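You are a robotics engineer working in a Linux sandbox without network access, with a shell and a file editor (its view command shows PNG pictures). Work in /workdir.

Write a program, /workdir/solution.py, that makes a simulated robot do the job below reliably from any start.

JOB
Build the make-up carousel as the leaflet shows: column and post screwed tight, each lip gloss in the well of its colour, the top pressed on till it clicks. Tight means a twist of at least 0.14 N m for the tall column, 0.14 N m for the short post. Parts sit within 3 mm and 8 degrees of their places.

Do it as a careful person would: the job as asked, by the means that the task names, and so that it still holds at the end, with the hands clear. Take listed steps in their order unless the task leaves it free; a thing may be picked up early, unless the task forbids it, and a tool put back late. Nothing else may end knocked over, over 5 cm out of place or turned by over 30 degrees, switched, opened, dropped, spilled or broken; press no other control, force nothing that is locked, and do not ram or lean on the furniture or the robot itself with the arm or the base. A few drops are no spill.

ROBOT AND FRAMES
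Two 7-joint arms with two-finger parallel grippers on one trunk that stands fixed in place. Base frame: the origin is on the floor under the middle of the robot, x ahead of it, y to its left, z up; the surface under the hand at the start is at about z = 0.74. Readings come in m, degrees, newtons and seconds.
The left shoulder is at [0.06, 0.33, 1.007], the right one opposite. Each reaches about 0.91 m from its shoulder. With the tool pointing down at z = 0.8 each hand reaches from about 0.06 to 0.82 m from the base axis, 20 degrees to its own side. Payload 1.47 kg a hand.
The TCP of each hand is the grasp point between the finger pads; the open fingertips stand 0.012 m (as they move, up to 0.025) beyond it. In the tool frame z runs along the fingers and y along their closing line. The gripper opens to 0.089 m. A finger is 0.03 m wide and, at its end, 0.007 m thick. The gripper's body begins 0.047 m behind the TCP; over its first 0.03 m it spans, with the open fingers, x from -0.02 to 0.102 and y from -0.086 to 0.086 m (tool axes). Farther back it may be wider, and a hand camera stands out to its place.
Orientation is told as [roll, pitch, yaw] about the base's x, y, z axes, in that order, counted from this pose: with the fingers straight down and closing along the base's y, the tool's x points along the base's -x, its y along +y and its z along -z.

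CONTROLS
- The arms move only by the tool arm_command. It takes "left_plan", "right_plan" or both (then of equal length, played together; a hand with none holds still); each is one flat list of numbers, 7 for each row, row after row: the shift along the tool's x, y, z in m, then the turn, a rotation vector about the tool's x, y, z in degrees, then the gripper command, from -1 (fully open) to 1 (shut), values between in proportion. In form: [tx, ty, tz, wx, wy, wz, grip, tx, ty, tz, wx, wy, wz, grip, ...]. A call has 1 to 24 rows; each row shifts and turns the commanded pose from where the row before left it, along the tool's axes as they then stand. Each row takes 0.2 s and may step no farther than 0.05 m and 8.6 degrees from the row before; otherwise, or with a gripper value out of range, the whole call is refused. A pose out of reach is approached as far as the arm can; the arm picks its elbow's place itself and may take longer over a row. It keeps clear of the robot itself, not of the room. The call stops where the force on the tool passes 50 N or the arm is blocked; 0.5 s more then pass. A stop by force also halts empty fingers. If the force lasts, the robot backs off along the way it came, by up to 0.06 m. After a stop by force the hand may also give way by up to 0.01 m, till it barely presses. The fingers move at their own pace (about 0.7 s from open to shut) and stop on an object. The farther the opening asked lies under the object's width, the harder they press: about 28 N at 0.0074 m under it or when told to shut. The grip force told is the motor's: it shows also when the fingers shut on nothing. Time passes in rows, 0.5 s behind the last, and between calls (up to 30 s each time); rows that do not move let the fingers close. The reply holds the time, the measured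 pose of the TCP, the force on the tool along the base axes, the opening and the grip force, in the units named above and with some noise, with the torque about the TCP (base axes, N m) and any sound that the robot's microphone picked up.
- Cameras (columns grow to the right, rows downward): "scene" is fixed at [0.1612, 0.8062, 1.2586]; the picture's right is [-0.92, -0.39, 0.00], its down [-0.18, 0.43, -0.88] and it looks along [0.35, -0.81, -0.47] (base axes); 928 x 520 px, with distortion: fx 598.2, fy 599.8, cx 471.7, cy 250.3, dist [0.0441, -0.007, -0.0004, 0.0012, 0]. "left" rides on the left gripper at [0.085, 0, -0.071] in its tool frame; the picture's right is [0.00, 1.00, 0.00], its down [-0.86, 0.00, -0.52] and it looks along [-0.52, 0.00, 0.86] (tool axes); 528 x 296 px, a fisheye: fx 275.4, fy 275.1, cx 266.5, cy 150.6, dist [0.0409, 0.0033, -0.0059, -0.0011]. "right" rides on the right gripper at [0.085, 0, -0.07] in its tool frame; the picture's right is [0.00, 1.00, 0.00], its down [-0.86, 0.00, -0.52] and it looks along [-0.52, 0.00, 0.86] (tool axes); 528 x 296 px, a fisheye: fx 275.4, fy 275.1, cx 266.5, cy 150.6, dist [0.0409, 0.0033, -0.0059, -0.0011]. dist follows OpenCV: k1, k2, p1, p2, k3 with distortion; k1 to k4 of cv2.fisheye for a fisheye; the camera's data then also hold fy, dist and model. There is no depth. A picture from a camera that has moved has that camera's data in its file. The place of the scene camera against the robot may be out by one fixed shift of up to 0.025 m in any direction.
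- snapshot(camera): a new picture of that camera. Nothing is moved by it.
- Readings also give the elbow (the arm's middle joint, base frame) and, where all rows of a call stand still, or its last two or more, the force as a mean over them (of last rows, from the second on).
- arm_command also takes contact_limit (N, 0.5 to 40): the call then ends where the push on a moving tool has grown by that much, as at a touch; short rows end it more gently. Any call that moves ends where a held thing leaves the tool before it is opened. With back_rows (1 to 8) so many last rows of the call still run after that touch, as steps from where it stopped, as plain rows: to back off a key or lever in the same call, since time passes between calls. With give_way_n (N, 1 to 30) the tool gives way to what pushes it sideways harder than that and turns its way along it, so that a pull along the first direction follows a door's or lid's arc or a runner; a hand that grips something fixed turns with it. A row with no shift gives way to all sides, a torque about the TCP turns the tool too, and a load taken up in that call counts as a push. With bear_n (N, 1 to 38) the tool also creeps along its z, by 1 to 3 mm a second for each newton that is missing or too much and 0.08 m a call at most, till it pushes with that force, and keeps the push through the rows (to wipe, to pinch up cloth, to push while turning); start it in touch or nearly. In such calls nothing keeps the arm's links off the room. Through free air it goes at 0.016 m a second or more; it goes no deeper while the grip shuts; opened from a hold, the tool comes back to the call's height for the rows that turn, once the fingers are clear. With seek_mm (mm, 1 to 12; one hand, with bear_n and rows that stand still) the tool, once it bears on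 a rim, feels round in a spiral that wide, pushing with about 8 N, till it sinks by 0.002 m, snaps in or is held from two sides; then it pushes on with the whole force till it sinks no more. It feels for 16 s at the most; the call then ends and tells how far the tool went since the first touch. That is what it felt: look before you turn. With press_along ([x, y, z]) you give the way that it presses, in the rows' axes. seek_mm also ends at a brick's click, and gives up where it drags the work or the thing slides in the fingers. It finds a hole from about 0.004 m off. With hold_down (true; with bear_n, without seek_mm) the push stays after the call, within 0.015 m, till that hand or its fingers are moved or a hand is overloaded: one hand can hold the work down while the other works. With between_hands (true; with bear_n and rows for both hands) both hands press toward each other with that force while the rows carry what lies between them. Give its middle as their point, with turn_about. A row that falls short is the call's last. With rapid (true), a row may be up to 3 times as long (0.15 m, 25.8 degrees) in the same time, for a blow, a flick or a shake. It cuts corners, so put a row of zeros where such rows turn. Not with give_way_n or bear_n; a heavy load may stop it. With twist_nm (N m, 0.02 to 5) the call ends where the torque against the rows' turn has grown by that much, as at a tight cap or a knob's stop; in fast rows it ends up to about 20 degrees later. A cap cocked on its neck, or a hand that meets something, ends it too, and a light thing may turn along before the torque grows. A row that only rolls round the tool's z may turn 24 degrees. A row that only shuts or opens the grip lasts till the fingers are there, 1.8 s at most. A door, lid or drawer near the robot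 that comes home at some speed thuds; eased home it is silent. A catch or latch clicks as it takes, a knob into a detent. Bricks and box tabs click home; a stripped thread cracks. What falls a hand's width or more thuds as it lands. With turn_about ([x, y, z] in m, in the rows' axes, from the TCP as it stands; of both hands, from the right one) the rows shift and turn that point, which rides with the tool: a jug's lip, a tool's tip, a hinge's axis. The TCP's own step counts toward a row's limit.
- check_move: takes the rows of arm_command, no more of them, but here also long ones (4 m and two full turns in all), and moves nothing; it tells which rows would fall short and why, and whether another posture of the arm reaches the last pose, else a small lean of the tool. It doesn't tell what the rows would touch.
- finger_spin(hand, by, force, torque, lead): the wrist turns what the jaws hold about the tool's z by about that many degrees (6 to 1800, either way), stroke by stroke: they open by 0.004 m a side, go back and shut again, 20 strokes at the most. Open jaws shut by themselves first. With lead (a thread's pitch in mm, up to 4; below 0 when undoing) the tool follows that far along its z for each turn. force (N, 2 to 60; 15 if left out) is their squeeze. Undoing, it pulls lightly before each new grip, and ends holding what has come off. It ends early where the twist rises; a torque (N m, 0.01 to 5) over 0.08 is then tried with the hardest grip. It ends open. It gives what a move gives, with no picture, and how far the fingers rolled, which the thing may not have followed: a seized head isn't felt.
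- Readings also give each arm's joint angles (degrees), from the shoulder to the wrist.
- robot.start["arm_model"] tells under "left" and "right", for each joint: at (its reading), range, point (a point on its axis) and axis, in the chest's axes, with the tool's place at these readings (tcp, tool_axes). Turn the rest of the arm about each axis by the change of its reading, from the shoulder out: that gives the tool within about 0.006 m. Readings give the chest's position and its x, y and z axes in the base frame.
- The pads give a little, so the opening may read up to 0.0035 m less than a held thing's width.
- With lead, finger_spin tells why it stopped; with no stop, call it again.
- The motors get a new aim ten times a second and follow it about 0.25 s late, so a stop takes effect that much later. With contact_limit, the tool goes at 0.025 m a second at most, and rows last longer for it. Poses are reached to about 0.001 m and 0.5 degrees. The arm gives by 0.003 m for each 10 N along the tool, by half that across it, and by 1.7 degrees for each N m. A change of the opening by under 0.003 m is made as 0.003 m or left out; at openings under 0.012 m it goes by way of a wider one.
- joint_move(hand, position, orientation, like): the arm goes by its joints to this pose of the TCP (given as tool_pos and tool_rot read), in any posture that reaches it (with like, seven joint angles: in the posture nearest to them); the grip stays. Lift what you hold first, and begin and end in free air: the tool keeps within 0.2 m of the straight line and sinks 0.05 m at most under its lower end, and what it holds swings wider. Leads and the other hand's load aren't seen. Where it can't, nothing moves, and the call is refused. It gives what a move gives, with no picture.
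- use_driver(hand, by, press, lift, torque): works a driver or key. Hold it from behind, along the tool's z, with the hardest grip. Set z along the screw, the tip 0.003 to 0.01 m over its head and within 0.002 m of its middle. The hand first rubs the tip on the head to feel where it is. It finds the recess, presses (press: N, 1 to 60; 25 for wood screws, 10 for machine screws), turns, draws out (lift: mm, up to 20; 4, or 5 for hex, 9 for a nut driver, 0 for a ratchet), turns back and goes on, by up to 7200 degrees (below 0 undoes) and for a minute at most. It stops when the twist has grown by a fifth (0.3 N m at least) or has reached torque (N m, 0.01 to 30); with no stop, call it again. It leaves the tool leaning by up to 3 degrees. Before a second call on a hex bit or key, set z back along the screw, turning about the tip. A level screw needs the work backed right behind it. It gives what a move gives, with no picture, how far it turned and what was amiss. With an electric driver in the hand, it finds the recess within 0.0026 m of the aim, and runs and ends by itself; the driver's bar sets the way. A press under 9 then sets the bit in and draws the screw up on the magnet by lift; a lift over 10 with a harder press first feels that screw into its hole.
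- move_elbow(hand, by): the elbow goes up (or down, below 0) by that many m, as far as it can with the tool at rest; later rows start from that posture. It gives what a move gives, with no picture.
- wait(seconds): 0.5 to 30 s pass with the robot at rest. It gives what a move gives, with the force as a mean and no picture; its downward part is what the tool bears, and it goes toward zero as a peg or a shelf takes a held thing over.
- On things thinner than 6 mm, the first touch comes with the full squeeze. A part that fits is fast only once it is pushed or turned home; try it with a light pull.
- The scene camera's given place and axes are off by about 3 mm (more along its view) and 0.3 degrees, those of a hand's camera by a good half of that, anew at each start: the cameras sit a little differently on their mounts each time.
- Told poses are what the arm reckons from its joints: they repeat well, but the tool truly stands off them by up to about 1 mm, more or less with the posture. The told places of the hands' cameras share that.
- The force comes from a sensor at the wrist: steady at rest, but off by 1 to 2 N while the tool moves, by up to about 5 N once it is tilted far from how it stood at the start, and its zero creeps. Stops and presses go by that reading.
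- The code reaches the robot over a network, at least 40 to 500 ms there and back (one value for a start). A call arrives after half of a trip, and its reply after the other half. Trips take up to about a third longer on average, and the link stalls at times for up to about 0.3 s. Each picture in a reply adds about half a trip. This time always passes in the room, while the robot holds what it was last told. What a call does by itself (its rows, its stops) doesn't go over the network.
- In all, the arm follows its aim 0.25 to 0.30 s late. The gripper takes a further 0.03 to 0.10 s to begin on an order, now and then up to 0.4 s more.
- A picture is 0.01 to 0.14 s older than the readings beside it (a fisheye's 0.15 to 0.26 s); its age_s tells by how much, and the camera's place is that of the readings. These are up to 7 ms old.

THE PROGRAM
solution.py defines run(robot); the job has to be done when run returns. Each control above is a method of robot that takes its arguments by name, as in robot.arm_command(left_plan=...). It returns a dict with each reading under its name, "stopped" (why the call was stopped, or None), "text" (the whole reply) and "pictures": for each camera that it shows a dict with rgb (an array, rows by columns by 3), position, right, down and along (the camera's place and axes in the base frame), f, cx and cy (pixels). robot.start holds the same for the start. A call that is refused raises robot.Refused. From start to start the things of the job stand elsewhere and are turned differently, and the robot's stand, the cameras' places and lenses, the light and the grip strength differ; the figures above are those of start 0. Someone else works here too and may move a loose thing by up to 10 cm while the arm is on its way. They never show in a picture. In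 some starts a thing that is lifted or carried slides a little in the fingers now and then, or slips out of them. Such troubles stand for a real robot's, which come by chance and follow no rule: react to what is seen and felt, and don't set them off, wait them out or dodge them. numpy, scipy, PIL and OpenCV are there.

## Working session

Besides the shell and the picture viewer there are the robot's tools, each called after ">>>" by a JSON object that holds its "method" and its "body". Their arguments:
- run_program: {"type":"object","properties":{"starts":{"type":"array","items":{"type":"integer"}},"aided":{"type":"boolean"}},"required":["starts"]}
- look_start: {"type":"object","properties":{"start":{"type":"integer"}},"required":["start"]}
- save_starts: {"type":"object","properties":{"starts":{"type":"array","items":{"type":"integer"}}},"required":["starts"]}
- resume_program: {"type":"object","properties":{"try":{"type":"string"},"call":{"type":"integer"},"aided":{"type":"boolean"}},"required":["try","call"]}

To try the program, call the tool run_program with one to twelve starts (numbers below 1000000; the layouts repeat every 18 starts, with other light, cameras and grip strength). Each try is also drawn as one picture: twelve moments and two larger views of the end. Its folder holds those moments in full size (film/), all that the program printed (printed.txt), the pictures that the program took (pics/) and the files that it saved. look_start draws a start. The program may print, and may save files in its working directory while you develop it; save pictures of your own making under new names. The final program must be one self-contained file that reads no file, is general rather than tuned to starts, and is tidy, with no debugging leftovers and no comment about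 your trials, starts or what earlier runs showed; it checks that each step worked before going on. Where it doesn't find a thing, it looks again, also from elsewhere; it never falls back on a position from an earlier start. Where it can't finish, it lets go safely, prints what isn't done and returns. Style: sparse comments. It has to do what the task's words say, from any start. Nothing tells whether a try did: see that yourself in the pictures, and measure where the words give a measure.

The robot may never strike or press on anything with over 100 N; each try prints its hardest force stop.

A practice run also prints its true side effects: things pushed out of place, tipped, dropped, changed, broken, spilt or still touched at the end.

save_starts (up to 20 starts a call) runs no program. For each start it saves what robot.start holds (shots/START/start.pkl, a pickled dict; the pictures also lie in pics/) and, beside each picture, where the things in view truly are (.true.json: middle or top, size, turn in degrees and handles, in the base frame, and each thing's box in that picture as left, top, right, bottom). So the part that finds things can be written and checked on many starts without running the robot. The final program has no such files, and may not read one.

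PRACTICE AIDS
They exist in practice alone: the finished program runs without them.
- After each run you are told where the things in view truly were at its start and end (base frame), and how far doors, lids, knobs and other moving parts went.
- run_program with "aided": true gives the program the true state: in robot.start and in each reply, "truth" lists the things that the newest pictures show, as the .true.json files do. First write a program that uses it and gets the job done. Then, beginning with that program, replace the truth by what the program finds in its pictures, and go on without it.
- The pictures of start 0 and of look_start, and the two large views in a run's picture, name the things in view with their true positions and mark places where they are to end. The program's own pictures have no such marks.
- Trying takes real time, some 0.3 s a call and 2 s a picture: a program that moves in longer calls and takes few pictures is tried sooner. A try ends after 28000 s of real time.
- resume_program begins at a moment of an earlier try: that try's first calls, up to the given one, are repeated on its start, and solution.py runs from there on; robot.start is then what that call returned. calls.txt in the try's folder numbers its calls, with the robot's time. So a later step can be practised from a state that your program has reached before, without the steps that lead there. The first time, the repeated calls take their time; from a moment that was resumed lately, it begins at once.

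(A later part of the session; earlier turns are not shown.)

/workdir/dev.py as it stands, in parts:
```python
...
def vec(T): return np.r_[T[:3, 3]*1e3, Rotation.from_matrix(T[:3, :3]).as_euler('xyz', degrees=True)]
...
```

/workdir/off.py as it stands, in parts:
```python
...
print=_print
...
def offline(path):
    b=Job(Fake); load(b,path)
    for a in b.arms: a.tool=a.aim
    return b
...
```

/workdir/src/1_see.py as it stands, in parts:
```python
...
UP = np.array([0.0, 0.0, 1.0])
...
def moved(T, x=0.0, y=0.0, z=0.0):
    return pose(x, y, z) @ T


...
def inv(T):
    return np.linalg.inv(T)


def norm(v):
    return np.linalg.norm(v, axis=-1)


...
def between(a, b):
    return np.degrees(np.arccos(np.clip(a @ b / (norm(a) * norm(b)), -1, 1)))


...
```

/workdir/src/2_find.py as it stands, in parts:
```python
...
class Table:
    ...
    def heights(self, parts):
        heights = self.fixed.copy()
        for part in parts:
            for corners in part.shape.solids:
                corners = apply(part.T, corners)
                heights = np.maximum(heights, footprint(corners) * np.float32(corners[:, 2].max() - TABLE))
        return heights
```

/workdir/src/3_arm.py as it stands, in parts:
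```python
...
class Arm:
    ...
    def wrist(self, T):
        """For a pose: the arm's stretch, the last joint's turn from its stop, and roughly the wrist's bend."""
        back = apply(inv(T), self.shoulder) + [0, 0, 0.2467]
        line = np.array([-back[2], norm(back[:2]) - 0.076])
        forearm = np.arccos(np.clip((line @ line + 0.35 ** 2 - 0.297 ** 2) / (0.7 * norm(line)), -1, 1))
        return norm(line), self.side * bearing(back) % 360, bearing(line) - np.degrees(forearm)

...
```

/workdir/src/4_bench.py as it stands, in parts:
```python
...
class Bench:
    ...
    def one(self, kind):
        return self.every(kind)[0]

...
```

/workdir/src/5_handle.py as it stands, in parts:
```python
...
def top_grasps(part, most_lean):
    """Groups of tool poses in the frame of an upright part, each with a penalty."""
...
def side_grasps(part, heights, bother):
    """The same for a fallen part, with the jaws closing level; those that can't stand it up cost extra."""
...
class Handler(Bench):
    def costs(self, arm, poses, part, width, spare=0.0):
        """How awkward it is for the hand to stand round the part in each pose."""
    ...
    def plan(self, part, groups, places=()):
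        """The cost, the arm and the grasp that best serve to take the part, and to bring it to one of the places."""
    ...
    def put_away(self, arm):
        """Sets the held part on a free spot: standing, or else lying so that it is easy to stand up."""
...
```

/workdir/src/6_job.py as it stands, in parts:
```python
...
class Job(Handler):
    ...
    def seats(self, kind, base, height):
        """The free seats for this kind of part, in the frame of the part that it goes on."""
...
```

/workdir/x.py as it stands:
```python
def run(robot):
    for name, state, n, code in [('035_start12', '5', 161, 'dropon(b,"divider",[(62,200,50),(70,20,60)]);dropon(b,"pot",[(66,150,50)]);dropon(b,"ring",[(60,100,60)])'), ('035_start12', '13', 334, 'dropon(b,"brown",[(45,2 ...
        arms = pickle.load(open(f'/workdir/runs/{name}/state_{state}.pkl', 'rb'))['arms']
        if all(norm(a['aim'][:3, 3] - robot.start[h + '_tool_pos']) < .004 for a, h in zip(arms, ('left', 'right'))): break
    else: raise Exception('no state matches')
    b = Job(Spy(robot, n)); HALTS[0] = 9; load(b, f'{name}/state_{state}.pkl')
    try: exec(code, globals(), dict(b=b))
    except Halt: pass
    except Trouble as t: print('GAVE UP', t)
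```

```bash
cd /workdir; cat src/5_handle.py
```

```text
# ---------------------------------------------------------------- picking up and setting down

# In mm: the width between the jaws, and how far from the base the fingertips take a standing and a lying part.
GRIPS = {"foot": (15, 24), "ring": (34, 1.2), "large deck": (28, 9), "small deck": (27.5, 18), "column": (24.5, 46, 40),
         "post": (24.5, 7, 14), "divider": (3, 19, 22), "pot": (40, 22, 24), "top": (14, 17.5),
         **dict.fromkeys(GLOSSES, (18, 32, 28))}
# How far the TCP stands to the camera's side of a part, which keeps the wrist off the column.
OFFSETS = {"divider": 10, "pot": 4}
LEANS = (0, 8, -8, 16, -16, 24, -24, 32, -32, 40)
SIDE_LEANS = (-52, 38, 0, 16, -16, 32, -32)
SLACK = 0.012
MARGINS = {0.0: np.inf, 0.0025: 6, 0.006: 1.5, 0.012: 0.5, 0.02: 0.2}


def grip_width(part, G):
    if part.kind == "divider":
        return [0.055, 0.003, 0.044][abs(G[:3, 1]).argmax()]
    return GRIPS[part.kind][0] * MM


def top_grasps(part, most_lean):
    """Groups of tool poses in the frame of an upright part, each with a penalty."""
    for lean in (lean for lean in LEANS if abs(lean) <= most_lean):
        offset, tip = OFFSETS.get(part.kind, 0), GRIPS[part.kind][1]
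        if part.kind == "ring":
            offset = -7 * np.sign(lean)
            tip += 8 * abs(np.sin(np.radians(lean)))
        elif part.kind == "post":
            tip += 8 * abs(np.sin(np.radians(lean)))
        T = tool_at(0, 0, 0, 0, lean)
        T = moved(T, *UP * tip * MM - apply(T, [-offset * MM, 0, fingertip(grip_width(part, T))]))
        yield abs(lean) / 8, [turn @ T for turn in turns(part)]


def side_grasps(part, heights, bother):
    """The same for a fallen part, with the jaws closing level; those that can't stand it up cost extra."""
    axes = part.T[:3, :3].T
    if part.kind == "divider":
        across = [sign * axis for axis in axes for sign in (1, -1) if abs(axis[2]) < 0.35]
    elif abs(axes[2, 2]) > 0.98:
        across = np.c_[ring_of(1, 12), np.zeros(12)]
    else:
        across = [np.cross(UP, sign * axes[2]) for sign in (1, -1)]
    for y, lean, along in itertools.product(across, SIDE_LEANS, (0, 8, -8, 16, -16)):
        T = pose(roll=90 - between(UP, y), yaw=bearing(y) - 90) @ tool_at(0, 0, 0, 0, lean)
        width, point = grip_width(part, inv(part.T) @ T), apply(part.T, UP * GRIPS[part.kind][-1] * MM)
        point += along * MM * (axes[0] if abs(axes[2] @ y) > 0.5 else axes[2])
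        T = moved(T, *point - 0.004 * UP - fingertip(width) * T[:3, 2])
        gap = 0.0007 if part.kind == "divider" else 0.0018
        G = inv(part.T) @ moved(T, z=max(0, headroom(T, width, heights) + gap))
        x, aside, z = apply(inv(G), part.shape.edges[:, :3]).T
        bite = np.minimum(0.015 - abs(x), fingertip(width) - z)[abs(aside) > width / 2 - 0.0005].max(initial=0)
        if bite > 0.0006:
            amiss = min((amiss for amiss, _ in rests(part, G, width)), default=np.inf)
            yield bother * amiss + abs(lean) / 80 * (amiss > 0.5) + abs(along) / 12 + 300 * max(0, 0.004 - bite), [G]


def headroom(T, width, heights):
    """How far the hand would have to go up to open and shut freely."""
    return max(rise([T], hand_points(round(opening, 3), 0.006), heights)[0] for opening in (width, width + SLACK))


def rests(part, G, width):
    """The poses over the origin in which a hand with this grasp can let go, and how far each is from standing."""
    axis = np.eye(3)[2 if abs(G[2, 1]) < 0.5 else 0]
    side = np.cross(G[:3, 1], axis) / norm(np.cross(G[:3, 1], axis))
    for up in (axis, side, -axis, -side):
        if -54 < bearing([-up @ G[:3, 2], -up @ G[:3, 0]]) < 42:
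            T = np.eye(4)
            T[:3, :3] = np.cross(np.cross(axis, side), up), np.cross(axis, side), up
            T = moved(T, *-T[:2, 2] * part.shape.height / 2, TABLE - (part.shape.corners @ up).min())
            fall = max(0, headroom(T @ G, width, BARE) + 0.0003)
            yield 1 - up[2] + 150 * fall, moved(T, z=fall)


def turns(part):
    return [pose(yaw=yaw) for yaw in range(0, 360, part.shape.period if part.kind in GLOSSES + ("divider",) else 15)]


class Handler(Bench):
    def costs(self, arm, poses, part, width, spare=0.0):
        """How awkward it is for the hand to stand round the part in each pose."""
        stretch, roll, bend = np.array([arm.wrist(moved(T, z=0.05)) for T in poses]).T
        cost = np.where((stretch > STRETCH - spare) | (bend < 28), np.inf, 20 * np.maximum(0, abs(stretch - 0.45) - 0.15))
        free_roll = 150 - 0.5 * np.array([between(-UP, T[:3, 2]) for T in poses])
        cost += 0.06 * (np.maximum(0, abs(roll - 180) - free_roll) + np.maximum(0, 45 - bend))
        cost += 0.0005 * abs(arm.side * roll - arm.spin(arm.aim))
        for margin, weight in MARGINS.items():
            points = hand_points(round(width + SLACK, 3), max(0.006, margin))
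            left = np.flatnonzero(np.isfinite(cost))
            if len(left):
                cost[left] += np.where(rise([poses[i] for i in left], points, self.heights(margin, part)) > 0, weight, 0)
        return cost

    def plan(self, part, groups, places=()):
        """The cost, the arm and the grasp that best serve to take the part, and to bring it to one of the places."""
        best = (np.inf, None, None)
        for (penalty, grasps), arm in itertools.product(groups, self.arms):
            cost = penalty + 0.3 * (arm is not self.active) + 3 * (not places) * norm((part.middle - arm.shoulder)[:2])
            if cost < best[0]:
                width = grip_width(part, grasps[0])
                picks = self.costs(arm, [part.T @ G for G in grasps], part, width)
                cost += picks.min()
                if places and cost < best[0]:
                    cost += self.costs(arm, [T @ G for T in places for G in grasps], part, width, 0.008).min()
                if cost < best[0]:
                    best = cost, arm, grasps[picks.argmin()]
        return best

    def pick(self, part, plan):
        """Looks at the part closely, grips it and lifts it clear."""
        _, arm, G = plan
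        if arm is None:
            raise Trouble(f"no way to take the {part}")
        before, width, T = part.corners, grip_width(part, G), part.T @ G
        above = moved(T, z=max(TABLE + 0.085, before[:, 2].max() + 0.04) - T[2, 3])
        sides = (0.022, -0.022) if part.kind == "divider" else (0,)
        self.sight(part, *[self.look_from(arm, above @ pose(y=side)) for side in sides])
        if norm(part.corners - before).max() > 0.01:
            raise Trouble(f"the {part} has moved")
        T = part.T @ G
        up = UP - T[2, 1] * T[:3, 1]
        above = moved(T, *up / up[2] * (arm.aim - T)[2, 3])
        arm.grip = jaws(width + SLACK)
        arm.line(above, rest=2)
        arm.line(moved(T, *(arm.aim - arm.tool)[:2, 3]), 0.005, contact_limit=5)
        if abs(arm.tool - T)[2, 3] < 0.0025:
            arm.set_opening(0)
            if max(0.0015, width - 0.0045) < arm.opening < width + 0.002:
                miss = difference(np.eye(4), inv(arm.tool) @ T) * [1, 0, 1, 0, 1, 0]
                squared = pose(yaw=wrap(bearing(G[:, 1]), 90) * (part.kind in GLOSSES))
                arm.held, arm.width, arm.hold, part.on = part, arm.opening, twist(miss) @ inv(G) @ squared, None
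                trace("took", None, None, None, f"{arm.name} {arm.opening:.4f} {arm.force} {vec(arm.tool)}")
                arm.line(moved(arm.aim, *0.02 * up), 0.005)
                arm.line(moved(arm.aim, z=max(0, above[2, 3] - arm.aim[2, 3])))
                return arm
            trace("nogrip", None, None, None, f"{arm.opening:.4f}")
            arm.set_opening(width + SLACK)
        trace("nopick", None, None, None, f"{bool(arm.stopped)} {dif(T, arm.tool)}")
        arm.line(above)
        raise self.doubt(part)

    def check_hold(self, arm):
        """Takes a picture and allows for any sliding in the fingers."""
        view = arm.look()
        part, T = arm.held, arm.tool @ arm.hold
        bare = view.without([other for other in self.parts if other is not part], apply(T, part.shape.corners)[:, 2].min())
        fits = [fit(part.shape, moved(T, z=-slide), [bare], (0.2, 0.2, 5, 0.2, 0.2, 1), reaches=(5, 3, 2, 1.5))
                for slide in np.arange(0, 0.025, 0.005)]
        seen, share = max(fits, key=lambda one: one[1] - 5 * abs(one[0] - T)[2, 3])
        trace("gauge", bare, part.shape, seen, f"{part} {share:.2f} {dif(seen, T)[2]:.1f} {true_hold(arm)} {arm.opening:.4f}")
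        if share > 0.25 and (T - seen)[2, 3] > 0.002:
            trace("SLID", None, None, None, "")
            arm.hold = inv(arm.tool) @ moved(T, z=(seen - T)[2, 3])
        self.update(part, arm.tool @ arm.hold)
        return view

    def release(self, arm, T):
        part, arm.held = arm.held, None
        self.update(part, T)
        arm.set_opening(arm.width + SLACK)
        arm.line(moved(arm.aim, z=part.corners[:, 2].max() + 0.04 - arm.aim[2, 3]), 0.01)

    def best_place(self, arm, poses, penalties=0):
        """Which of the held part's poses suits the hand best."""
        cost = self.costs(arm, [T @ inv(arm.hold) for T in poses], arm.held, arm.width) + penalties
        if not np.isfinite(cost.min()):
            raise Trouble(f"no room for the hand with the {arm.held}")
        return poses[cost.argmin()]

    def set_down(self, arm, T):
        goal = T @ inv(arm.hold)
        self.travel(arm, moved(goal, z=0.03))
        arm.lower(goal[2, 3] + 0.007, 0.003, 6)
        arm.lower(goal[2, 3] - 0.006, 0.001, 3)
        trace("down", None, None, None, f"{bool(arm.stopped)} {dif(goal, arm.tool)} {arm.force} {vec(T)}")
        self.release(arm, moved(T, z=TABLE - apply(T, arm.held.shape.corners)[:, 2].min()))

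    def free_spots(self, arm, part, count=8):
        """Places within easy reach where the part stands clear of all else, each with a penalty."""
        taken = (self.heights(0.0025, part) > 0) | (self.table.top == 0)
        if self.site is not None and part.kind != "foot":
            taken |= norm(GRID - self.site) < 0.12
        room = distances(taken) - (part.shape.radius if part.upright else part.shape.height / 2)
        cost = 40 * np.maximum(0, 0.045 - room) + 2 * norm(GRID - part.middle[:2])
        for other in self.arms:
            reach = norm(GRID - other.shoulder[:2])
            cost += 20 * np.maximum(0, abs(reach - 0.5) - 0.12) if other is arm else 5 * part.upright * np.maximum(0, reach - 0.68)
        return [(xy, cost[cells(xy)]) for xy in peaks(np.where(room > 0.01, -cost, -np.inf), 0.05, -np.inf, count)]

    def put_away(self, arm):
        """Sets the held part on a free spot: standing, or else lying so that it is easy to stand up."""
        part, poses, penalties = arm.held, [], []
        spots = list(itertools.product(self.free_spots(arm, part), range(0, 360, 30)))
        for amiss, rest in rests(part, inv(arm.hold), arm.width):
            places = [pose(*xy, yaw=yaw) @ rest for (xy, _), yaw in spots]
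            later = [np.full(len(places), 10 * amiss)]
            if abs(rest[2, 2]) < 0.5:
                later += [3 * amiss + self.costs(arm, [T @ G for T in places], part, grip_width(part, G))
                          for penalty, (G,) in side_grasps(Part(part.kind, rest), BARE, 8) if penalty < 1.2]
            poses += places
            penalties += list(np.min(later, 0) + [penalty for (_, penalty), _ in spots])
        self.set_down(arm, self.best_place(arm, poses, np.array(penalties)))

    def shift(self, part, bother=2.5):
        """Moves a part to a free spot."""
        groups = list(top_grasps(part, 40)) if part.upright else []
        if part.T[2, 2] < 0.98:
            groups += side_grasps(part, self.heights(0.0, part), bother)
        plan = self.plan(part, groups)
        if plan[1] is None:
            self.drag(part)
            raise self.doubt(part)
        self.put_away(self.pick(part, plan))

    def drag(self, part):
        """Draws a part out of a tight spot with shut fingers."""
        arm, start = self.nearest_arm(part.middle), part.middle[:2]
        room = distances((self.heights(0.0025, part) > 0) | (self.table.top == 0))
        way = max(ring_of(0.05, 16), key=lambda way: sum(room[cells(start + k * way)] for k in (0.5, 1, 1.5)))
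        poses = [tool_at(*start, part.corners[:, 2].max() + fingertip(0), yaw) for yaw in range(0, 360, 15)]
        lifts = rise(poses, hand_points(0.0, 0.006), self.heights(0.006, part))
        T = poses[np.argmin(np.maximum(lifts, 0) + [1e-5 * abs(arm.wrist(T)[1] - 180) for T in poses])]
        arm.grip = 1.0
        self.travel(arm, moved(T, z=max(0.06, lifts.min() + 0.01)))
        arm.lower(T[2, 3] - 0.004, 0.003, 3)
        arm.line(moved(arm.aim, *way), 0.004, bear_n=3)
        trace("drag", None, None, None, f"{vec(T)} {vec(arm.tool)} {arm.force} {arm.stopped}")
        arm.line(moved(arm.aim, z=0.06))
        self.update(part, moved(part.T, *way))

    def fetch(self, part, places, most_lean):
        """Picks the part up in a way that suits one of the places, and first moves it if that takes it."""
        for bother in (2.5, 8, 8):
            if not part.upright:
                self.shift(part, bother)
        if not part.upright or self.plan(part, top_grasps(part, most_lean), places)[0] > 6:
            self.shift(part)
        return self.pick(part, self.plan(part, top_grasps(part, most_lean) if part.upright else (), places))
```

```bash
cd /workdir; cat src/6_job.py; cat dev.py off.py full.sh final.sh build.sh res.sh multi.py tr.sh
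```

```text
# ---------------------------------------------------------------- the job

# The leaflet's steps: a part, what it goes on, and in mm the height of its seat there and how far
# over the seat it first meets something and its close fit begins.
STEPS = (("ring", "foot", 16, 50, 37), ("large deck", "foot", 25, 41, 28.5), ("column", "large deck", 29.4, 12, 12),
         *[("divider", "large deck", 3.6, 14, 10)] * 4, *[("pot", "large deck", 3.6, 8, 8)] * 4,
         ("ring", "column", 66, 50, 37), ("small deck", "column", 75, 41, 28), ("post", "small deck", 29, 12, 12),
         *[(colour, "small deck", 3.6, 13, 13) for colour in GLOSSES], ("top", "post", 56, 7.5, 7.5))
SEARCH = [(0, 0), (0, 0), *ring_of(1.3, 6), *ring_of(2.6, 12)]
# How far each kind has to be from the carousel's axis, and the trouble of moving it away.
CLEARANCES = {"large deck": (0.085, 4), "small deck": (0.11, 2), "pot": (0.11, 1), "column": (0.11, 50),
              "divider": (0.11, 50), **dict.fromkeys(("ring", "post", "top") + GLOSSES, (0.12, 1))}
TWIST, PITCH, PRESS, HOVER = 0.22, 1.25, 37, 0.03


class Job(Handler):
    done = 0

    def choose_site(self):
        """A place for the carousel that both arms reach and that takes the least clearing."""
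        reach = np.max([norm(GRID - arm.shoulder[:2]) for arm in self.arms], 0)
        cost = 30 * np.maximum(0, reach - 0.6) + 50 * (reach > 0.66) + norm(GRID - self.one("foot").middle[:2])
        inland = distances(1 - self.table.top)
        cost += 50 * (inland < 0.09) + 8 * np.maximum(0, 0.15 - inland) + 50 * (distances(self.table.fixed) < 0.11)
        for part in self.every(*CLEARANCES):
            gap, trouble = CLEARANCES[part.kind]
            spare = distances(footprint(part.corners)) - gap
            cost += np.where(spare < 0.004, trouble, 0.3 * np.maximum(0, 1 - spare / 0.02))
        self.site = cheapest(cost)
        trace("site", None, None, None, f"{self.site * 1e3} {cost.min():.1f}")

    def clear_site(self):
        for part in self.every(*CLEARANCES):
            if part.on is None and distances(footprint(part.corners))[cells(self.site)] < CLEARANCES[part.kind][0] - 0.006:
                self.shift(part)

    def place_foot(self):
        foot = self.one("foot")
        self.choose_site()
        self.clear_site()
        if norm(foot.middle[:2] - self.site) > 0.005:
            place = pose(*self.site, TABLE)
            arm = self.fetch(foot, [place], 16)
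            self.set_down(arm, self.best_place(arm, [place @ turn for turn in turns(foot)]))
            self.sight(foot, self.look_from(arm, arm.aim))

    def seats(self, kind, base, height):
        """The free seats for this kind of part, in the frame of the part that it goes on."""
        radius, yaws = 0, (0,)
        if kind in GLOSSES:
            radius, yaws = WELL_R, (90 * base.wells.index(kind),)
        elif kind in ("divider", "pot"):
            radius, yaws = (SLOT_R, range(0, 360, 90)) if kind == "divider" else (SEAT_R, range(45, 360, 90))
        seats = [pose(yaw=yaw) @ pose(radius * MM, 0, height * MM) for yaw in yaws]
        return [seat for seat in seats
                if all(norm((base.T @ seat - other.T)[:3, 3]) > 0.015 for other in self.every(kind) if other.on is base)]

    def enter(self, arm, goal, lead, entry):
        """Lowers the held part till it has entered its close fit, feeling about for it if need be."""
        home = goal[2, 3]
        arm.line(moved(goal, z=arm.aim[2, 3] - home), 0.005)
        if not arm.lower(home + lead + 0.007, 0.003, 6):
            trace("early", None, None, None, f"{dif(goal, arm.tool)} {arm.force}")
            return False
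        if lead > entry + 0.005:
            arm.settle(moved(goal, z=lead + 0.007), 0.001)
            if not arm.lower(home + entry + 0.006, 0.002, 4):
                trace("lead", None, None, None, f"{dif(goal, arm.tool)}")
                return False
        too_high = 0
        for x, y in SEARCH:
            arm.settle(moved(goal @ pose(x * MM, y * MM), z=entry + 0.006))
            arm.lower(home + entry - 0.005, 0.0007, 4)
            trace("try", None, None, None, f"{x:.1f} {y:.1f} at{(inv(goal) @ arm.tool)[:2, 3] * 1e3} z{dif(goal, arm.tool)[2]:.1f} F{arm.force} {'HIT' if arm.stopped else ''}")
            if arm.tool[2, 3] < home + entry - 0.0035:
                return True
            too_high += arm.tool[2, 3] > home + entry + 0.004
            if too_high > 2:
                break
        return False

    def lower_home(self, arm, home):
        arm.lower(home - 0.007, 0.0015, 6)
        trace("home", None, None, None, f"{1e3 * (arm.tool[2, 3] - home):.1f} F{arm.force} {'HIT' if arm.stopped else ''}")
        return bool(arm.stopped) and arm.tool[2, 3] < home + 0.0045

    def spin(self, arm, by, **options):
        arm.note(self.robot.finger_spin(hand=arm.name, by=by, force=30, lead=np.sign(by) * PITCH, **options))
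        arm.aim, arm.grip = arm.tool, jaws(arm.opening)
        trace("spin", None, None, None, f"{1e3 * arm.tool[2, 3]:.1f} {arm.reply['text'][arm.reply['text'].find('fingers rolled'):]!r}")
        return abs(float(re.search(r"fingers rolled: (\S+)", arm.reply["text"])[1]))

    def screw_home(self, arm, home):
        """Screws the part in till it is tight, and out again if it gets tight too early or never."""
        arm.lower(home - 0.002, 0.0007, 4)
        trace("thread", None, None, None, f"{1e3 * (arm.tool[2, 3] - home):.1f} F{arm.force} {'HIT' if arm.stopped else ''}")
        turn = 0
        while turn < 2400:
            turn += max(90, self.spin(arm, 900, torque=TWIST))
            if "torque asked for" in arm.reply["text"]:
                if turn > 1100:
                    return True
                break
        self.spin(arm, -min(turn + 180, 1800))
        arm.set_opening(0)
        return False

    def press_home(self, arm, home):
        for _ in range(16):
            arm.line(moved(arm.aim, z=-0.002), 0.0007)
            trace("press", None, None, None, f"{1e3 * (arm.tool[2, 3] - home):.1f} F{arm.force} {arm.stopped} {arm.reply.get('heard')}")
            if "snap" in arm.reply["text"] or "click" in arm.reply["text"]:
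                arm.line(moved(arm.aim, z=0.0003 * max(0, arm.force[2] - 3)), 0.001)
                return True
            if arm.force[2] > PRESS or arm.stopped:
                break
        return False

    def install(self, kind, onto, height, lead, entry):
        self.clear_site()
        base, lead, entry = self.one(onto), lead * MM, entry * MM
        seats, lean = self.seats(kind, base, height), 24 if kind in GLOSSES + ("pot", "divider") else 0
        loose = sorted((part for part in self.every(kind) if part.on is None), key=lambda part: norm(part.middle[:2] - self.site))
        part = loose[0 if kind == "ring" else -1]
        arm = self.fetch(part, [base.T @ seat for seat in seats], lean)
        seat = inv(base.T) @ self.best_place(arm, [base.T @ seat @ turn for seat in seats for turn in turns(part)])
        above = moved(base.T @ seat @ inv(arm.hold), z=lead + HOVER)
        if kind in DECKS:
            self.hover(arm, above @ pose(-0.02, (part.shape.radius + 0.06) * arm.side))
        else:
            self.travel(arm, above)
        self.sight(base, self.check_hold(arm))
        goal = base.T @ seat @ inv(arm.hold)
        if kind in DECKS:
            self.travel(arm, moved(goal, z=lead + HOVER))
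        else:
            arm.line(moved(arm.aim, z=max(0, goal[2, 3] + lead + 0.012 - arm.aim[2, 3])), 0.005)
        drive_home = {"column": self.screw_home, "post": self.screw_home, "top": self.press_home}.get(kind, self.lower_home)
        if not (self.enter(arm, goal, lead, entry) and drive_home(arm, goal[2, 3])):
            arm.line(moved(arm.aim, z=goal[2, 3] + lead + 0.015 - arm.aim[2, 3]), 0.002, contact_limit=7)
            raise Trouble(f"the {part} didn't go home")
        self.release(arm, base.T @ seat)
        part.on = base
        self.confirm(part, [self.look_from(arm, arm.aim @ pose(y=0.025 * (kind == "divider")))])

    def confirm(self, part, views):
        """Makes sure that a mounted part is seen in its seat, from elsewhere if need be."""
        for view in itertools.chain(views, self.look_around(part.middle)):
            seen = self.measure(part, view)
            if seen and norm((seen.T - part.T)[:3, 3]) < 0.005:
                return
        part.on = None
        raise self.doubt(part)

    def recover(self):
        """Empties the hands and finds whatever has gone astray."""
        for arm in self.arms:
            part = arm.held
            if part and arm.gripping:
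                self.update(part, arm.tool @ arm.hold)
                self.put_away(arm)
            elif part:
                arm.held, part.T = None, pose(*(arm.tool @ arm.hold)[:2, 3], TABLE)
                self.doubted.append(part)
        while self.doubted:
            self.search(self.doubted[-1])
            self.doubted.pop()

    def persist(self, action, *args):
        for _ in range(10):
            try:
                self.recover()
                return action(*args)
            except Trouble as trouble:
                print(f"Trying again: {trouble}.")
                last = trouble
                halt(self)
        raise last

    def prepare(self):
        missing = self.survey()
        if missing:
            raise Trouble(f"not found: {', '.join(missing)}")
        for arm, kind in zip(self.arms[::-1], DECKS[::-1]):
            self.persist(self.calibrate, arm, self.one(kind))
        self.persist(self.place_foot)

    def build(self):
        for step in STEPS[self.done:]:
            self.persist(self.install, *step)
            self.done += 1
            save(self, self.done)

    def finish(self):
        """Lets go of everything and takes the hands away."""
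        for arm in self.arms:
            with contextlib.suppress(Trouble, self.robot.Refused):
                if arm.held and arm.gripping:
                    self.put_away(arm)
            with contextlib.suppress(Trouble, self.robot.Refused):
                arm.held = None
                arm.set_opening(0.089)
                self.drive(arm, self.parking(arm))


def run(robot):
    job = Job(robot)
    try:
        job.prepare()
        job.build()
        print("The carousel is built.")
    except (Trouble, robot.Refused) as trouble:
        print(f"Stopped, as {trouble}. Not fitted: {', '.join(step[0] for step in STEPS[job.done:])}.")
    job.finish()


# ---- dev only
import re, pickle, os, sys, time
np.set_printoptions(precision=1, suppress=True, linewidth=200)
class Spy:
    def __init__(self, robot, n=0):
        self.r, self.n, self.start, self.Refused = robot, n, dict(robot.start), robot.Refused
        if len(self.start.get('pictures', {})) < 3:
            self.start['pictures'] = {h: self.snapshot(camera=h)['pictures'][h] for h in ('left', 'right')}
    def __getattr__(self, name):
        f = getattr(self.r, name)
        def g(**k):
            self.n += 1
            o = f(**k)
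            if o.get('truth'): TRUTH[:] = o['truth']['things'] if isinstance(o['truth'], dict) else o['truth']
            with open('log.txt', 'a') as fl:
                opt = {a: (len(b)//7 if 'plan' in a else b) for a, b in k.items()}
                h = k.get('hand', 'left' if 'left_plan' in k else 'right')
                extra = [l for l in o['text'].split('\n') if not re.match(r'(left|right)_|chest|time|(left|right) joints allow', l)]
                print(self.n, name, opt, *([o['time']] + [o[f'{h}_{x}'] for x in ('tool_pos', 'tool_rot', 'wrist_force', 'ft_torque', 'opening', 'joint angles')] + extra if 'time' in o and name != 'snapshot' else extra if name == 'check_move' else []), file=fl)
            return o
        return g
def overlay(v, parts, name, k=2):
    im = np.clip(v.balanced(.1)*290, 0, 255).astype(np.uint8)[:, :, ::-1]; im = cv2.resize(im, None, fx=k, fy=k, interpolation=cv2.INTER_CUBIC)
    m = cv2.resize(v.clear, None, fx=k, fy=k, interpolation=0); im[cv2.morphologyEx(m, cv2.MORPH_GRADIENT, np.ones((2, 2), np.uint8)) > 0] = (255, 0, 0)
    for shape, T in parts:
        for x, y in (v.outline(shape, T)[1]+.5)*k-.5: cv2.circle(im, (int(x*8), int(y*8)), 4, (0, 255, 0), -1, cv2.LINE_AA, 3)
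    cv2.imwrite(name+'.png', im)
def vec(T): return np.r_[T[:3, 3]*1e3, Rotation.from_matrix(T[:3, :3]).as_euler('xyz', degrees=True)]
def dif(a, b): d = difference(a, b); return np.r_[d[:3]*1e3, np.degrees(d[3:])]
def save(job, name):
    st = dict(parts=[{**vars(p), 'shape': None, 'on': job.parts.index(p.on) if p.on else None} for p in job.parts], table=vars(job.table),
              arms=[dict(eye=vars(a.eye), grip=a.grip, aim=a.aim, hold=a.hold, width=a.width, held=job.parts.index(a.held) if a.held else None) for a in job.arms], done=job.done, site=job.site, doubted=[job.parts.index(p) for p in job.doubted])
    pickle.dump(st, open(f'state_{name}.pkl', 'wb')); print('SAVED', name, '+', job.robot.n)
def load(job, path):
    st = pickle.load(open('/workdir/runs/'+path, 'rb'))
    job.parts = [Part(d['kind'], d['T']) for d in st['parts']]
    for p, d in zip(job.parts, st['parts']):
        vars(p).update(d); p.shape = small_deck(p.wells) if p.wells else SHAPES[p.kind]
        p.on = None if d['on'] is None else job.parts[d['on']]
    job.done = st.get('done', sum(p.on is not None for p in job.parts))
    job.site = st.get('site', job.one('foot').T[:2, 3]); job.doubted = [job.parts[i] for i in st.get('doubted', [])]
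    job.table = Table.__new__(Table); vars(job.table).update(st['table'])
    for a, d in zip(job.arms, st['arms']):
        vars(a.eye).update(d['eye']); a.grip, a.aim, a.hold = d['grip'], d['aim'], d['hold']
        a.width = d.get('width', 0)
        assert not hasattr(job.robot, 'r') or norm((a.aim - a.tool)[:3, 3]) < .004, 'replay differs'
        a.held = None if d['held'] is None else job.parts[d['held']]
TRACE, TRUTH, HALTS = [0], [], [99]
QUIET = ['took', 'gauge', 'sight', 'try', 'home', 'down', 'cal', 'site', 'thread', 'spin', 'press']
def trace(tag, view, shape, T, text):
    TRACE[0] += 1
    if view is not None: overlay(view, [(shape, T)], f'o{TRACE[0]:03d}_{tag}')
    print(TRACE[0], tag, text, file=open('trace.txt', 'a'))
_print = print
def print(*a, **k):
    if 'file' not in k: _print(*a, file=open('trace.txt', 'a'))
    if 'file' in k or not str(a[0]).startswith(('SAVED', 'DROP')): _print(*a, **k)
class Halt(Exception): pass
def halt(job):
    save(job, f'trouble{TRACE[0]}')
    HALTS[0] -= 1
    if HALTS[0] < 0: raise Halt
def true_hold(arm):
    if not TRUTH: return ''
    m = apply(arm.tool @ arm.hold, [0, 0, arm.held.shape.height / 2])
    t = min(TRUTH, key=lambda t: norm(np.array(t['centre']) - m))
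    d = (np.array(t['centre']) - m) @ arm.tool[:3, :3] * 1e3
    return f"true {d}" if norm(d) < 30 else ''
def probe(b, arm, goal, z0, z1, offsets, limit=2, step=.0006):
    for dx, dy in offsets:
        g = goal @ pose(dx*MM, dy*MM)
        arm.line(moved(g, z=z0), .005); pre = (inv(goal) @ arm.tool)[:3, 3]*1e3
        ok = arm.line(moved(g, z=z1), step, contact_limit=limit)
        print((dx, dy), 'pre', pre[:2], 'IN ' if ok else 'HIT', (inv(goal) @ arm.tool)[:2, 3]*1e3, 'z%.1f' % dif(goal, arm.tool)[2], 'F', arm.force)
        arm.line(moved(arm.aim, z=z0-(arm.aim-goal)[2, 3]), .005)
def inhand(b, arm, tag):
    v = arm.look(); p = arm.held
    T, sh = fit(p.shape, arm.tool @ arm.hold, [v], (3, .5, 3, .3, 8, 1), frame=arm.tool, reaches=(8, 6, 4, 3, 2, 1.5))
    trace('inhand', v, p.shape, T, f"{tag} {sh:.2f} {dif(arm.hold, inv(arm.tool) @ T)} world {vec(T)} F{arm.force}")
def drop(b, part, xy, h=.06, speed=.03, lean=0):
    arm = b.pick(part, b.plan(part, top_grasps(part, 24)))
    T = moved(arm.aim, *(np.r_[xy, TABLE + h] - (arm.aim @ arm.hold)[:3, 3]))
    d = (T - arm.aim)[:3, 3] * [1, 1, 0]; d = d / norm(d) * speed if norm(d) > .001 else np.array([speed, 0, 0])
    b.travel(arm, moved(T, *-4.5 * d))
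    poses = [moved(T, *(k - 3.5) * d) for k in range(6)]
    plan = arm.rows(poses); rows = np.array(list(plan.values())[0]).reshape(-1, 7); rows[2:, 6] = jaws(arm.width + .008)
    arm.note(b.robot.arm_command(**{list(plan)[0]: rows.ravel().tolist()})); arm.aim = poses[-1]; arm.grip = rows[-1, 6]; arm.width = np.inf
def loose(b, kind, k=0):
    L = [p for p in b.every(kind) if p.on is None]; return L[k % len(L)]
def truth_near(p):
    if not TRUTH: return ''
    t = min(TRUTH, key=lambda t: norm(np.array(t['centre']) - p.middle)); return f"truth {t['name'][:12]} {(np.array(t['centre']) - p.middle) * 1e3} tilt {t.get('tilt')} vs {between(UP, p.T[:3, 2]):.0f}"
def dropon(b, kind, spots, at=None):
    """static drops at (radius mm, bearing, height mm) round the carousel (or round `at`)"""
    for k, (r, a, h) in enumerate(spots):
        p = loose(b, kind, k)
        try:
            def go():
                place = pose(*((at or b.one('foot')).middle[:2] + pose(yaw=a)[:2, 0] * r * MM), TABLE + h * MM, yaw=37 * k)
                arm = b.fetch(p, [moved(place, z=.05)], 24)
                T = b.best_place(arm, [moved(place, z=.05) @ t for t in turns(p)])
                T = moved(T, z=-.05) @ inv(arm.hold)
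                b.travel(arm, moved(T, z=max(0, rise([T], arm.outline(), b.heights(.006))[0] + .004)))
                print('DROP', p, vec(arm.tool @ arm.hold))
                arm.width = np.inf; h_, arm.held = arm.held, None; arm.set_opening(arm.opening + .01); arm.held = h_
            b.persist(go)
            b.persist(lambda: None)
            print('FOUND', p, vec(p.T), truth_near(p)); save(b, f'found{TRACE[0]}')
            arm = b.nearest_arm(p.middle)
            trace('fell', b.look_from(arm, tool_at(*p.middle[:2], TABLE + .12, 120 * arm.side)), p.shape, p.T, str(p))
            def mend():
                b.clear_site()
                for bother in (2.5, 8, 8):
                    if p.T[2, 2] < .98 or p.T[2, 3] > TABLE + .003: b.shift(p, bother)
                arm = b.nearest_arm(p.middle)
                b.sight(p, b.look_from(arm, tool_at(*p.middle[:2], TABLE + .13, 120 * arm.side)))
            b.persist(mend); print('MENDED', p, vec(p.T))
        except Trouble as t:
            print('FAILED', p, t); raise Halt
"""offline job from a saved state"""
import glob,json
exec(''.join(open(f).read() for f in sorted(glob.glob('/workdir/src/[1-9]_*.py')))+open('/workdir/dev.py').read())
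print=_print
def trace(*a): pass
class Fake:
    start=pickle.load(open('/workdir/shots/0/start.pkl','rb'))
    class Refused(Exception): pass
def offline(path):
    b=Job(Fake); load(b,path)
    for a in b.arms: a.tool=a.aim
    return b
def pics(run): return sorted(glob.glob(f'/workdir/runs/{run}/pics/*.png'),key=lambda f:int(f.split('/')[-1].split('_')[0]))[3:]
def view_of(b,f,opening=.0888):
    d=json.load(open(f[:-4]+'.json'));d['rgb']=cv2.imread(f)[:,:,::-1]
    return View(d,b.arms['right' in f.split('/')[-1]].eye,opening)
def hmap(b):
    H=b.table.heights(b.parts);im=cv2.applyColorMap(np.uint8(np.clip(np.sqrt(H/.25),0,1)*255),cv2.COLORMAP_TURBO);im[b.table.top==0]//=2;return im[::-1,::-1].copy()
#!/bin/bash
cat > /workdir/x.py <<EOT
def run(robot):
    b = Job(Spy(robot)); HALTS[0] = ${1:-1}
    try:
        b.prepare(); save(b, 0); b.build(); b.finish(); print('BUILT')
    except Halt: pass
    except Trouble as t: print('GAVE UP', t)
EOT
/workdir/build.sh dev.py x.py
#!/bin/bash
cd /workdir
cat src/[1-9]_*.py | grep -v '^ *\(trace\|save\|halt\)(' > solution.py && python3 -m py_compile solution.py && wc -l solution.py
#!/bin/bash
# ./build.sh [dev files...]
cd /workdir
cat src/[1-9]_*.py "$@" > solution.py && python3 -m py_compile solution.py && wc -l solution.py
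#!/bin/bash
# res.sh RUN STATE HALTS : build a dev solution that resumes from a saved state; prints the call number
n=$(grep "SAVED $2 +" /workdir/runs/$1/trace.txt | tail -1 | awk '{print $4}')
cat > /workdir/x.py <<EOT
def run(robot):
    b = Job(Spy(robot, $n)); HALTS[0] = ${3:-1}; load(b, '$1/state_$2.pkl')
    try:
        ${4:-b.build()}
        b.finish(); print('BUILT')
    except Halt: pass
    except Trouble as t: print('GAVE UP', t)
EOT
/workdir/build.sh dev.py x.py; echo call $n; wc -l /workdir/runs/$1/calls.txt
"""multi.py 'RUN:STATE:code' ... : dev build that resumes from whichever saved state matches"""
import sys,subprocess
rows=[]
for a in sys.argv[1:]:
    run,state,code=a.split(':',2)
    n=[l.split()[3] for l in open(f'/workdir/runs/{run}/trace.txt') if l.startswith(f'SAVED {state} +')][-1]
    rows.append((run,state,int(n),code)); print(run,state,'call',n)
open('/workdir/x.py','w').write(f'''
def run(robot):
    for name, state, n, code in {rows!r}:
        arms = pickle.load(open(f'/workdir/runs/{{name}}/state_{{state}}.pkl', 'rb'))['arms']
        if all(norm(a['aim'][:3, 3] - robot.start[h + '_tool_pos']) < .004 for a, h in zip(arms, ('left', 'right'))): break
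    else: raise Exception('no state matches')
    b = Job(Spy(robot, n)); HALTS[0] = 9; load(b, f'{{name}}/state_{{state}}.pkl')
    try: exec(code, globals(), dict(b=b))
    except Halt: pass
    except Trouble as t: print('GAVE UP', t)
''')
subprocess.run(['/workdir/build.sh','dev.py','x.py'])
#!/bin/bash
sed 's/  */ /g;s/np.float[0-9]*//g;s/array//g;s/\[ /[/g' /workdir/runs/$1/trace.txt | cut -c1-${2:-170}
```

```bash
cd /workdir; ls runs | tail -20; ls runs/035_start12/*.pkl | head -40; cat > t_put.py <<'EOT'
exec(open('/workdir/off.py').read())
import time
for run in ['035_start8','035_start9','035_start10','035_start11','035_start12','035_start13']:
    b=offline(f'{run}/state_13.pkl')
    p=b.one('post')
    t=time.time()
    groups=list(side_grasps(p,b.heights(0.0,p),2.5))
    cost,arm,G=b.plan(p,groups)
    T=p.T@G
    out=[]
    b.set_down=lambda arm,T: out.append(T)
    arm.held,arm.hold,arm.width,arm.opening=p,inv(G),0.0245,0.0245
    b.put_away(arm)
    print(run,p.upright,'cost %.2f'%cost,arm.name,'tilt %.0f'%between(-UP,T[:3,2]),'->',vec(out[0]),'tilt %.0f'%between(-UP,(out[0]@G)[:3,2]),'%.1fs'%(time.time()-t))
    arm.held=None; p.T=out[0]
    if p.upright:
        base=b.one('small deck')
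        print('   then',b.plan(p,top_grasps(p,0),[base.T@s for s in b.seats('post',base,29)])[0])
EOT
python3 t_put.py
```

```text
028_start5
028_start6
028_start7
028_start8
028_start9
029_start8
030_start8
031_start8
032_start8
033_start8
034_start6
035_start10
035_start11
035_start12
035_start13
035_start8
035_start9
036_start12
037_start12
038_start12
runs/035_start12/state_0.pkl
runs/035_start12/state_1.pkl
runs/035_start12/state_10.pkl
runs/035_start12/state_11.pkl
runs/035_start12/state_12.pkl
runs/035_start12/state_13.pkl
runs/035_start12/state_14.pkl
runs/035_start12/state_15.pkl
runs/035_start12/state_16.pkl
runs/035_start12/state_17.pkl
runs/035_start12/state_18.pkl
runs/035_start12/state_19.pkl
runs/035_start12/state_2.pkl
runs/035_start12/state_3.pkl
runs/035_start12/state_4.pkl
runs/035_start12/state_5.pkl
runs/035_start12/state_6.pkl
runs/035_start12/state_7.pkl
runs/035_start12/state_8.pkl
runs/035_start12/state_9.pkl
035_start8 False cost 2.60 right tilt 38 -> [ 662.5 -412.5  740.     0.     0.  -180. ] tilt 52 0.5s
   then 0.532481053208032
035_start9 True cost 1.66 right tilt 16 -> [ 440.  -307.5  740.     0.     0.  -180. ] tilt 16 0.8s
   then 0.5101788307880423
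035_start10 False cost 4.76 right tilt 0 -> [ 665.  -227.4  752.3   90.    -0.   180. ] tilt 0 0.5s
035_start11 False cost 9.45 right tilt 32 -> [ 507.5 -342.6  752.3   90.     0.    -0. ] tilt 32 0.5s
035_start12 False cost 4.86 right tilt 0 -> [ 688.7 -263.1  752.3   90.    -0.  -150. ] tilt 0 0.5s
035_start13 False cost 5.71 right tilt 16 -> [ 598.7 -411.9  752.3   90.     0.   -30. ] tilt 16 0.6s
```

```bash
cd /workdir; for s in 10 11 12 13; do echo == $s; ./tr.sh 035_start$s 130 | sed -n '/SAVED 13 /,/SAVED 14 /p' | grep -v ' try \| spin ' ; done; cat > t_put2.py <<'EOT'
exec(open('/workdir/off.py').read())
for run in ['035_start10','035_start11','035_start12','035_start13']:
    b=offline(f'{run}/state_13.pkl')
    p=b.one('post'); print(run,vec(p.T))
    rows=[]
    for pen,(G,) in side_grasps(p,b.heights(0.0,p),2.5):
        for arm in b.arms:
            c=b.costs(arm,[p.T@G],p,.0245)[0]
            T=p.T@G
            rows.append((pen+c+3*norm((p.middle-arm.shoulder)[:2]),pen,c,arm.name,between(-UP,T[:3,2]),np.array(arm.wrist(moved(T,z=.05)))*[1000,1,1]))
    for r in sorted(rows,key=lambda r:r[0])[:2]+sorted([r for r in rows if r[1]<1],key=lambda r:r[0])[:4]: print('  %.2f pen %.2f cost %.2f %s tilt %.0f'%r[:5],r[5])
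EOT
python3 t_put2.py
```

```text
== 10
SAVED 13 + 432
142 sight post 0.68 [-1.1 -0.6 0. 0. -0. -0.6]
143 gauge post 0.42 -0.4 0.0248
144 took right 0.0248 [0.1 0.2 0.2] [696.9 -185.9 772.6 179.5 0. 12.2]
145 slip 0.0 0.0248 stopped in row 5 (right hand): the held thing left the tool; the commanded pose is now the measured one [697.4
Trying again: the post slipped out of the fingers.
SAVED trouble145 + 439
146 search post [((0.82), ([712.4, -180.1, 752.3, 90. , -0. , -77.7]))]
147 sight post 0.67 [-1.2 0.3 0. -0. 0. 0.1]
148 gauge post 0.81 0.2 0.0244
149 took right 0.0244 [0.2 0.3 0.6] [697.4 -182.4 774.2 179.7 0.2 12.4]
150 down True [0.1 0.4 0.1 -0.2 -0.1 0.2] [0.1 -0.2 0.3] [688.9 -173.1 752.3 90. 0. -47.6]
151 sight post 0.86 [-1.2 2.4 -0. -0. 0. -0.1]
152 gauge post 0.55 -0.6 0.0248
153 took right 0.0248 [-1. -0.7 -0.4] [663.2 -193. 768.5 179.9 -52.1 42.2]
154 down True [0.5 1.7 0.7 0. -0.2 0.2] [0.6 0.1 1. ] [662.5 -192.5 740. 0. 0. 0. ]
155 sight post 0.78 [0.5 0.7 -0. -0. -0. -0. ]
156 gauge post 0.30 0.8 0.0248
157 took right 0.0248 [-0.3 -0.3 0.1] [663.4 -190.9 771.5 179.7 0. 104.8]
158 gauge post 0.35 1.0 0.0248
159 sight small deck 0.69 [-0.2 0.1 -0. -0. 0. 0. ]
161 thread 4.9 F[1.1 -0.6 -0.2] HIT
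164 sight post 0.42 [4.8 -0.3 -0. -0. 0. 0. ]
SAVED 14 + 489
== 11
SAVED 13 + 419
133 unwind right [1.7 -6.5 -9.9 102.3 -1.2 83.9 -53. ]
134 drag [608.4 -358.1 788.6 180. 0. -0. ] [559.3 -358.1 788.9 179.8 -0.1 -0.1] [0.6 0.2 2.7] None
135 search post [((0.78), ([530.5, -358.1, 752.3, 90. , -0. , 96.6]))]
136 sight post 0.65 [-0.2 0.1 -0. 0. -0. 0.3]
137 gauge post 0.61 -0.9 0.0244
138 took right 0.0244 [-0.7 0. 0.9] [543.9 -356.3 771.9 -179.9 -0.1 6.9]
139 down True [-0.7 0. 0. 0.2 0.1 -0.2] [-0.5 0.1 0.6] [494.8 -404.8 752.3 90. -0. 156.9]
140 sight post 0.79 [0.4 0.2 -0. 0. -0. 0.2]
141 gauge post 0.49 2.4 0.0248
142 took right 0.0248 [-0.6 0.6 0.3] [508.1 -372.7 768.5 179.5 -51.8 -112.1]
143 down True [-0.4 0.6 0.2 0.2 0.2 0.1] [-0.9 0.1 0. ] [507.5 -375. 740. 0. 0. 150. ]
144 sight post 0.72 [0.2 1.3 -0. 0. -0. -0. ]
145 gauge post 0.33 -0.6 0.0244
146 took right 0.0244 [-0.7 -0.1 0.4] [508.5 -373.9 771.6 179.9 0.2 -120. ]
147 gauge post 0.29 -0.5 0.0244
148 sight small deck 0.62 [-0.7 0.7 0. 0. -0. 0.2]
150 thread 4.9 F[-2.3 -1.4 0.6] HIT
153 sight post 0.80 [-0.2 -0.4 0. 0. -0. -0. ]
SAVED 14 + 479
== 12
SAVED 13 + 334
117 sight post 0.74 [0.7 3.5 -0. 0. -0. -0.5]
118 gauge post 0.70 0.0 0.0248
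119 took right 0.0248 [0.9 0.3 0. ] [699.3 -229.2 773.9 179.7 0.2 1.9]
120 down True [0.3 0.5 -0.1 -0.1 -0. 0.2] [0.9 0.1 0. ] [671.5 -202.6 752.3 90. -0. 1.8]
121 sight post 0.79 [-4.8 -0.6 -0. -0. -0. -0.2]
122 gauge post 0.72 -0.4 0.0248
123 took right 0.0248 [0.7 -0.5 -0.1] [667.5 -236.3 768.8 -179.7 -51.7 91.3]
124 down True [0.4 0.5 0.9 -0.1 0. -0.2] [1.1 -0.3 0.5] [667.5 -235. 740. 0. 0. 30. ]
125 sight post 0.77 [0.1 0.2 -0. -0. -0. -0. ]
126 gauge post 0.35 -0.4 0.0248
127 took right 0.0248 [0.9 -0.2 0.3] [667.6 -234.5 771.6 -179.8 0.3 135.1]
128 gauge post 0.57 -0.2 0.0248
129 sight small deck 0.69 [-0.1 -0.2 -0. -0. -0. -0.2]
131 thread 4.8 F[1.8 0.7 -1.1] HIT
134 sight post 0.82 [0. -0.5 -0. -0. 0. -0. ]
SAVED 14 + 381
== 13
SAVED 13 + 346
119 sight post 0.85 [0.5 4.1 -0. 0. 0. 0. ]
120 gauge post 0.71 -0.3 0.0248
121 took right 0.0248 [0.6 -0.3 -0.2] [598. -432.4 770.1 179.7 -52.1 -48.3]
122 down True [0.4 0.9 0.9 -0. -0.2 0.3] [0.1 -0.2 -0.2] [582.5 -440. 740. 0. 0. -150. ]
123 sight post 0.77 [1.1 1.2 -0. 0. -0. -0. ]
124 gauge post 0.23 -0.4 0.0244
125 took right 0.0244 [0.5 -0.3 -0.7] [584.1 -439.2 770.8 -179.8 -0.2 -74.7]
126 gauge post 0.15 10.7 0.0244
127 sight small deck 0.41 [-3.5 13. 0. -0. -0. 3.7]
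Trying again: the post didn't go home.
SAVED trouble147 + 495
148 down True [0.4 0.1 9.4 -0.1 -0.2 -0.2] [-0.1 -0.7 0.3] [502.5 102.5 740. 0. 0. -90. ]
149 sight post 0.53 [7.6 -3.2 -0. 0. -0. 0. ]
150 gauge post 0.15 1.4 0.0244
151 took right 0.0244 [0. -0.4 -0.5] [510.1 98.4 771.1 179.5 0.1 30.1]
152 gauge post 0.36 1.5 0.0244
153 sight small deck 0.70 [7.7 -8.8 -0. 0. 0. 3.7]
160 thread 4.7 F[-0.4 -1.3 -0.5] HIT
163 sight post 0.68 [-0.4 0.2 -0. -0. -0. -0. ]
SAVED 14 + 530
035_start10 [ 712.2 -182.6  752.3   90.    -0.   -77.2]
  4.46 pen 2.50 cost 0.05 right tilt 0 [582.1 179.9  72.5]
  4.79 pen 2.70 cost 0.18 right tilt 16 [507.8 179.9  42.8]
  inf pen 0.00 cost inf left tilt 38 [656.6  66.8  72.2]
  inf pen 0.00 cost inf right tilt 38 [429.2 359.9   4. ]
  inf pen 0.67 cost inf left tilt 38 [652.8  67.4  72.3]
  inf pen 0.67 cost inf right tilt 38 [421.5 359.9   2.7]
035_start11 [ 576.2 -361.7  752.3   90.     0.    96.3]
  9.15 pen 4.72 cost 2.78 right tilt 32 [627.5 171.1 114.5]
  11.47 pen 4.72 cost 5.10 right tilt 32 [627.5 351.1 114.5]
  inf pen 0.67 cost inf left tilt 52 [939.1  59.3 122.7]
  inf pen 0.67 cost inf right tilt 52 [703.7 349.7 143.4]
035_start12 [ 684.3 -232.2  752.3   90.    -0.    92.3]
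  4.56 pen 2.50 cost 0.07 right tilt 0 [573.2 186.4  71. ]
  4.94 pen 2.70 cost 0.25 right tilt 16 [499.4 187.4  42. ]
035_start13 [ 619.9 -462.1  752.3   90.     0.  -138.5]
  5.41 pen 2.70 cost 1.06 right tilt 16 [432.6 221.1  39.7]
  5.42 pen 2.70 cost 1.07 right tilt 16 [432.6  41.1  39.7]
  inf pen 0.00 cost inf left tilt 52 [702.9 194.   31. ]
  inf pen 0.00 cost inf right tilt 52 [349.6 250.1   2.2]
  inf pen 0.67 cost inf left tilt 52 [695.  194.1  30.9]
  inf pen 0.67 cost inf right tilt 52 [344.4 250.8   2.4]
```

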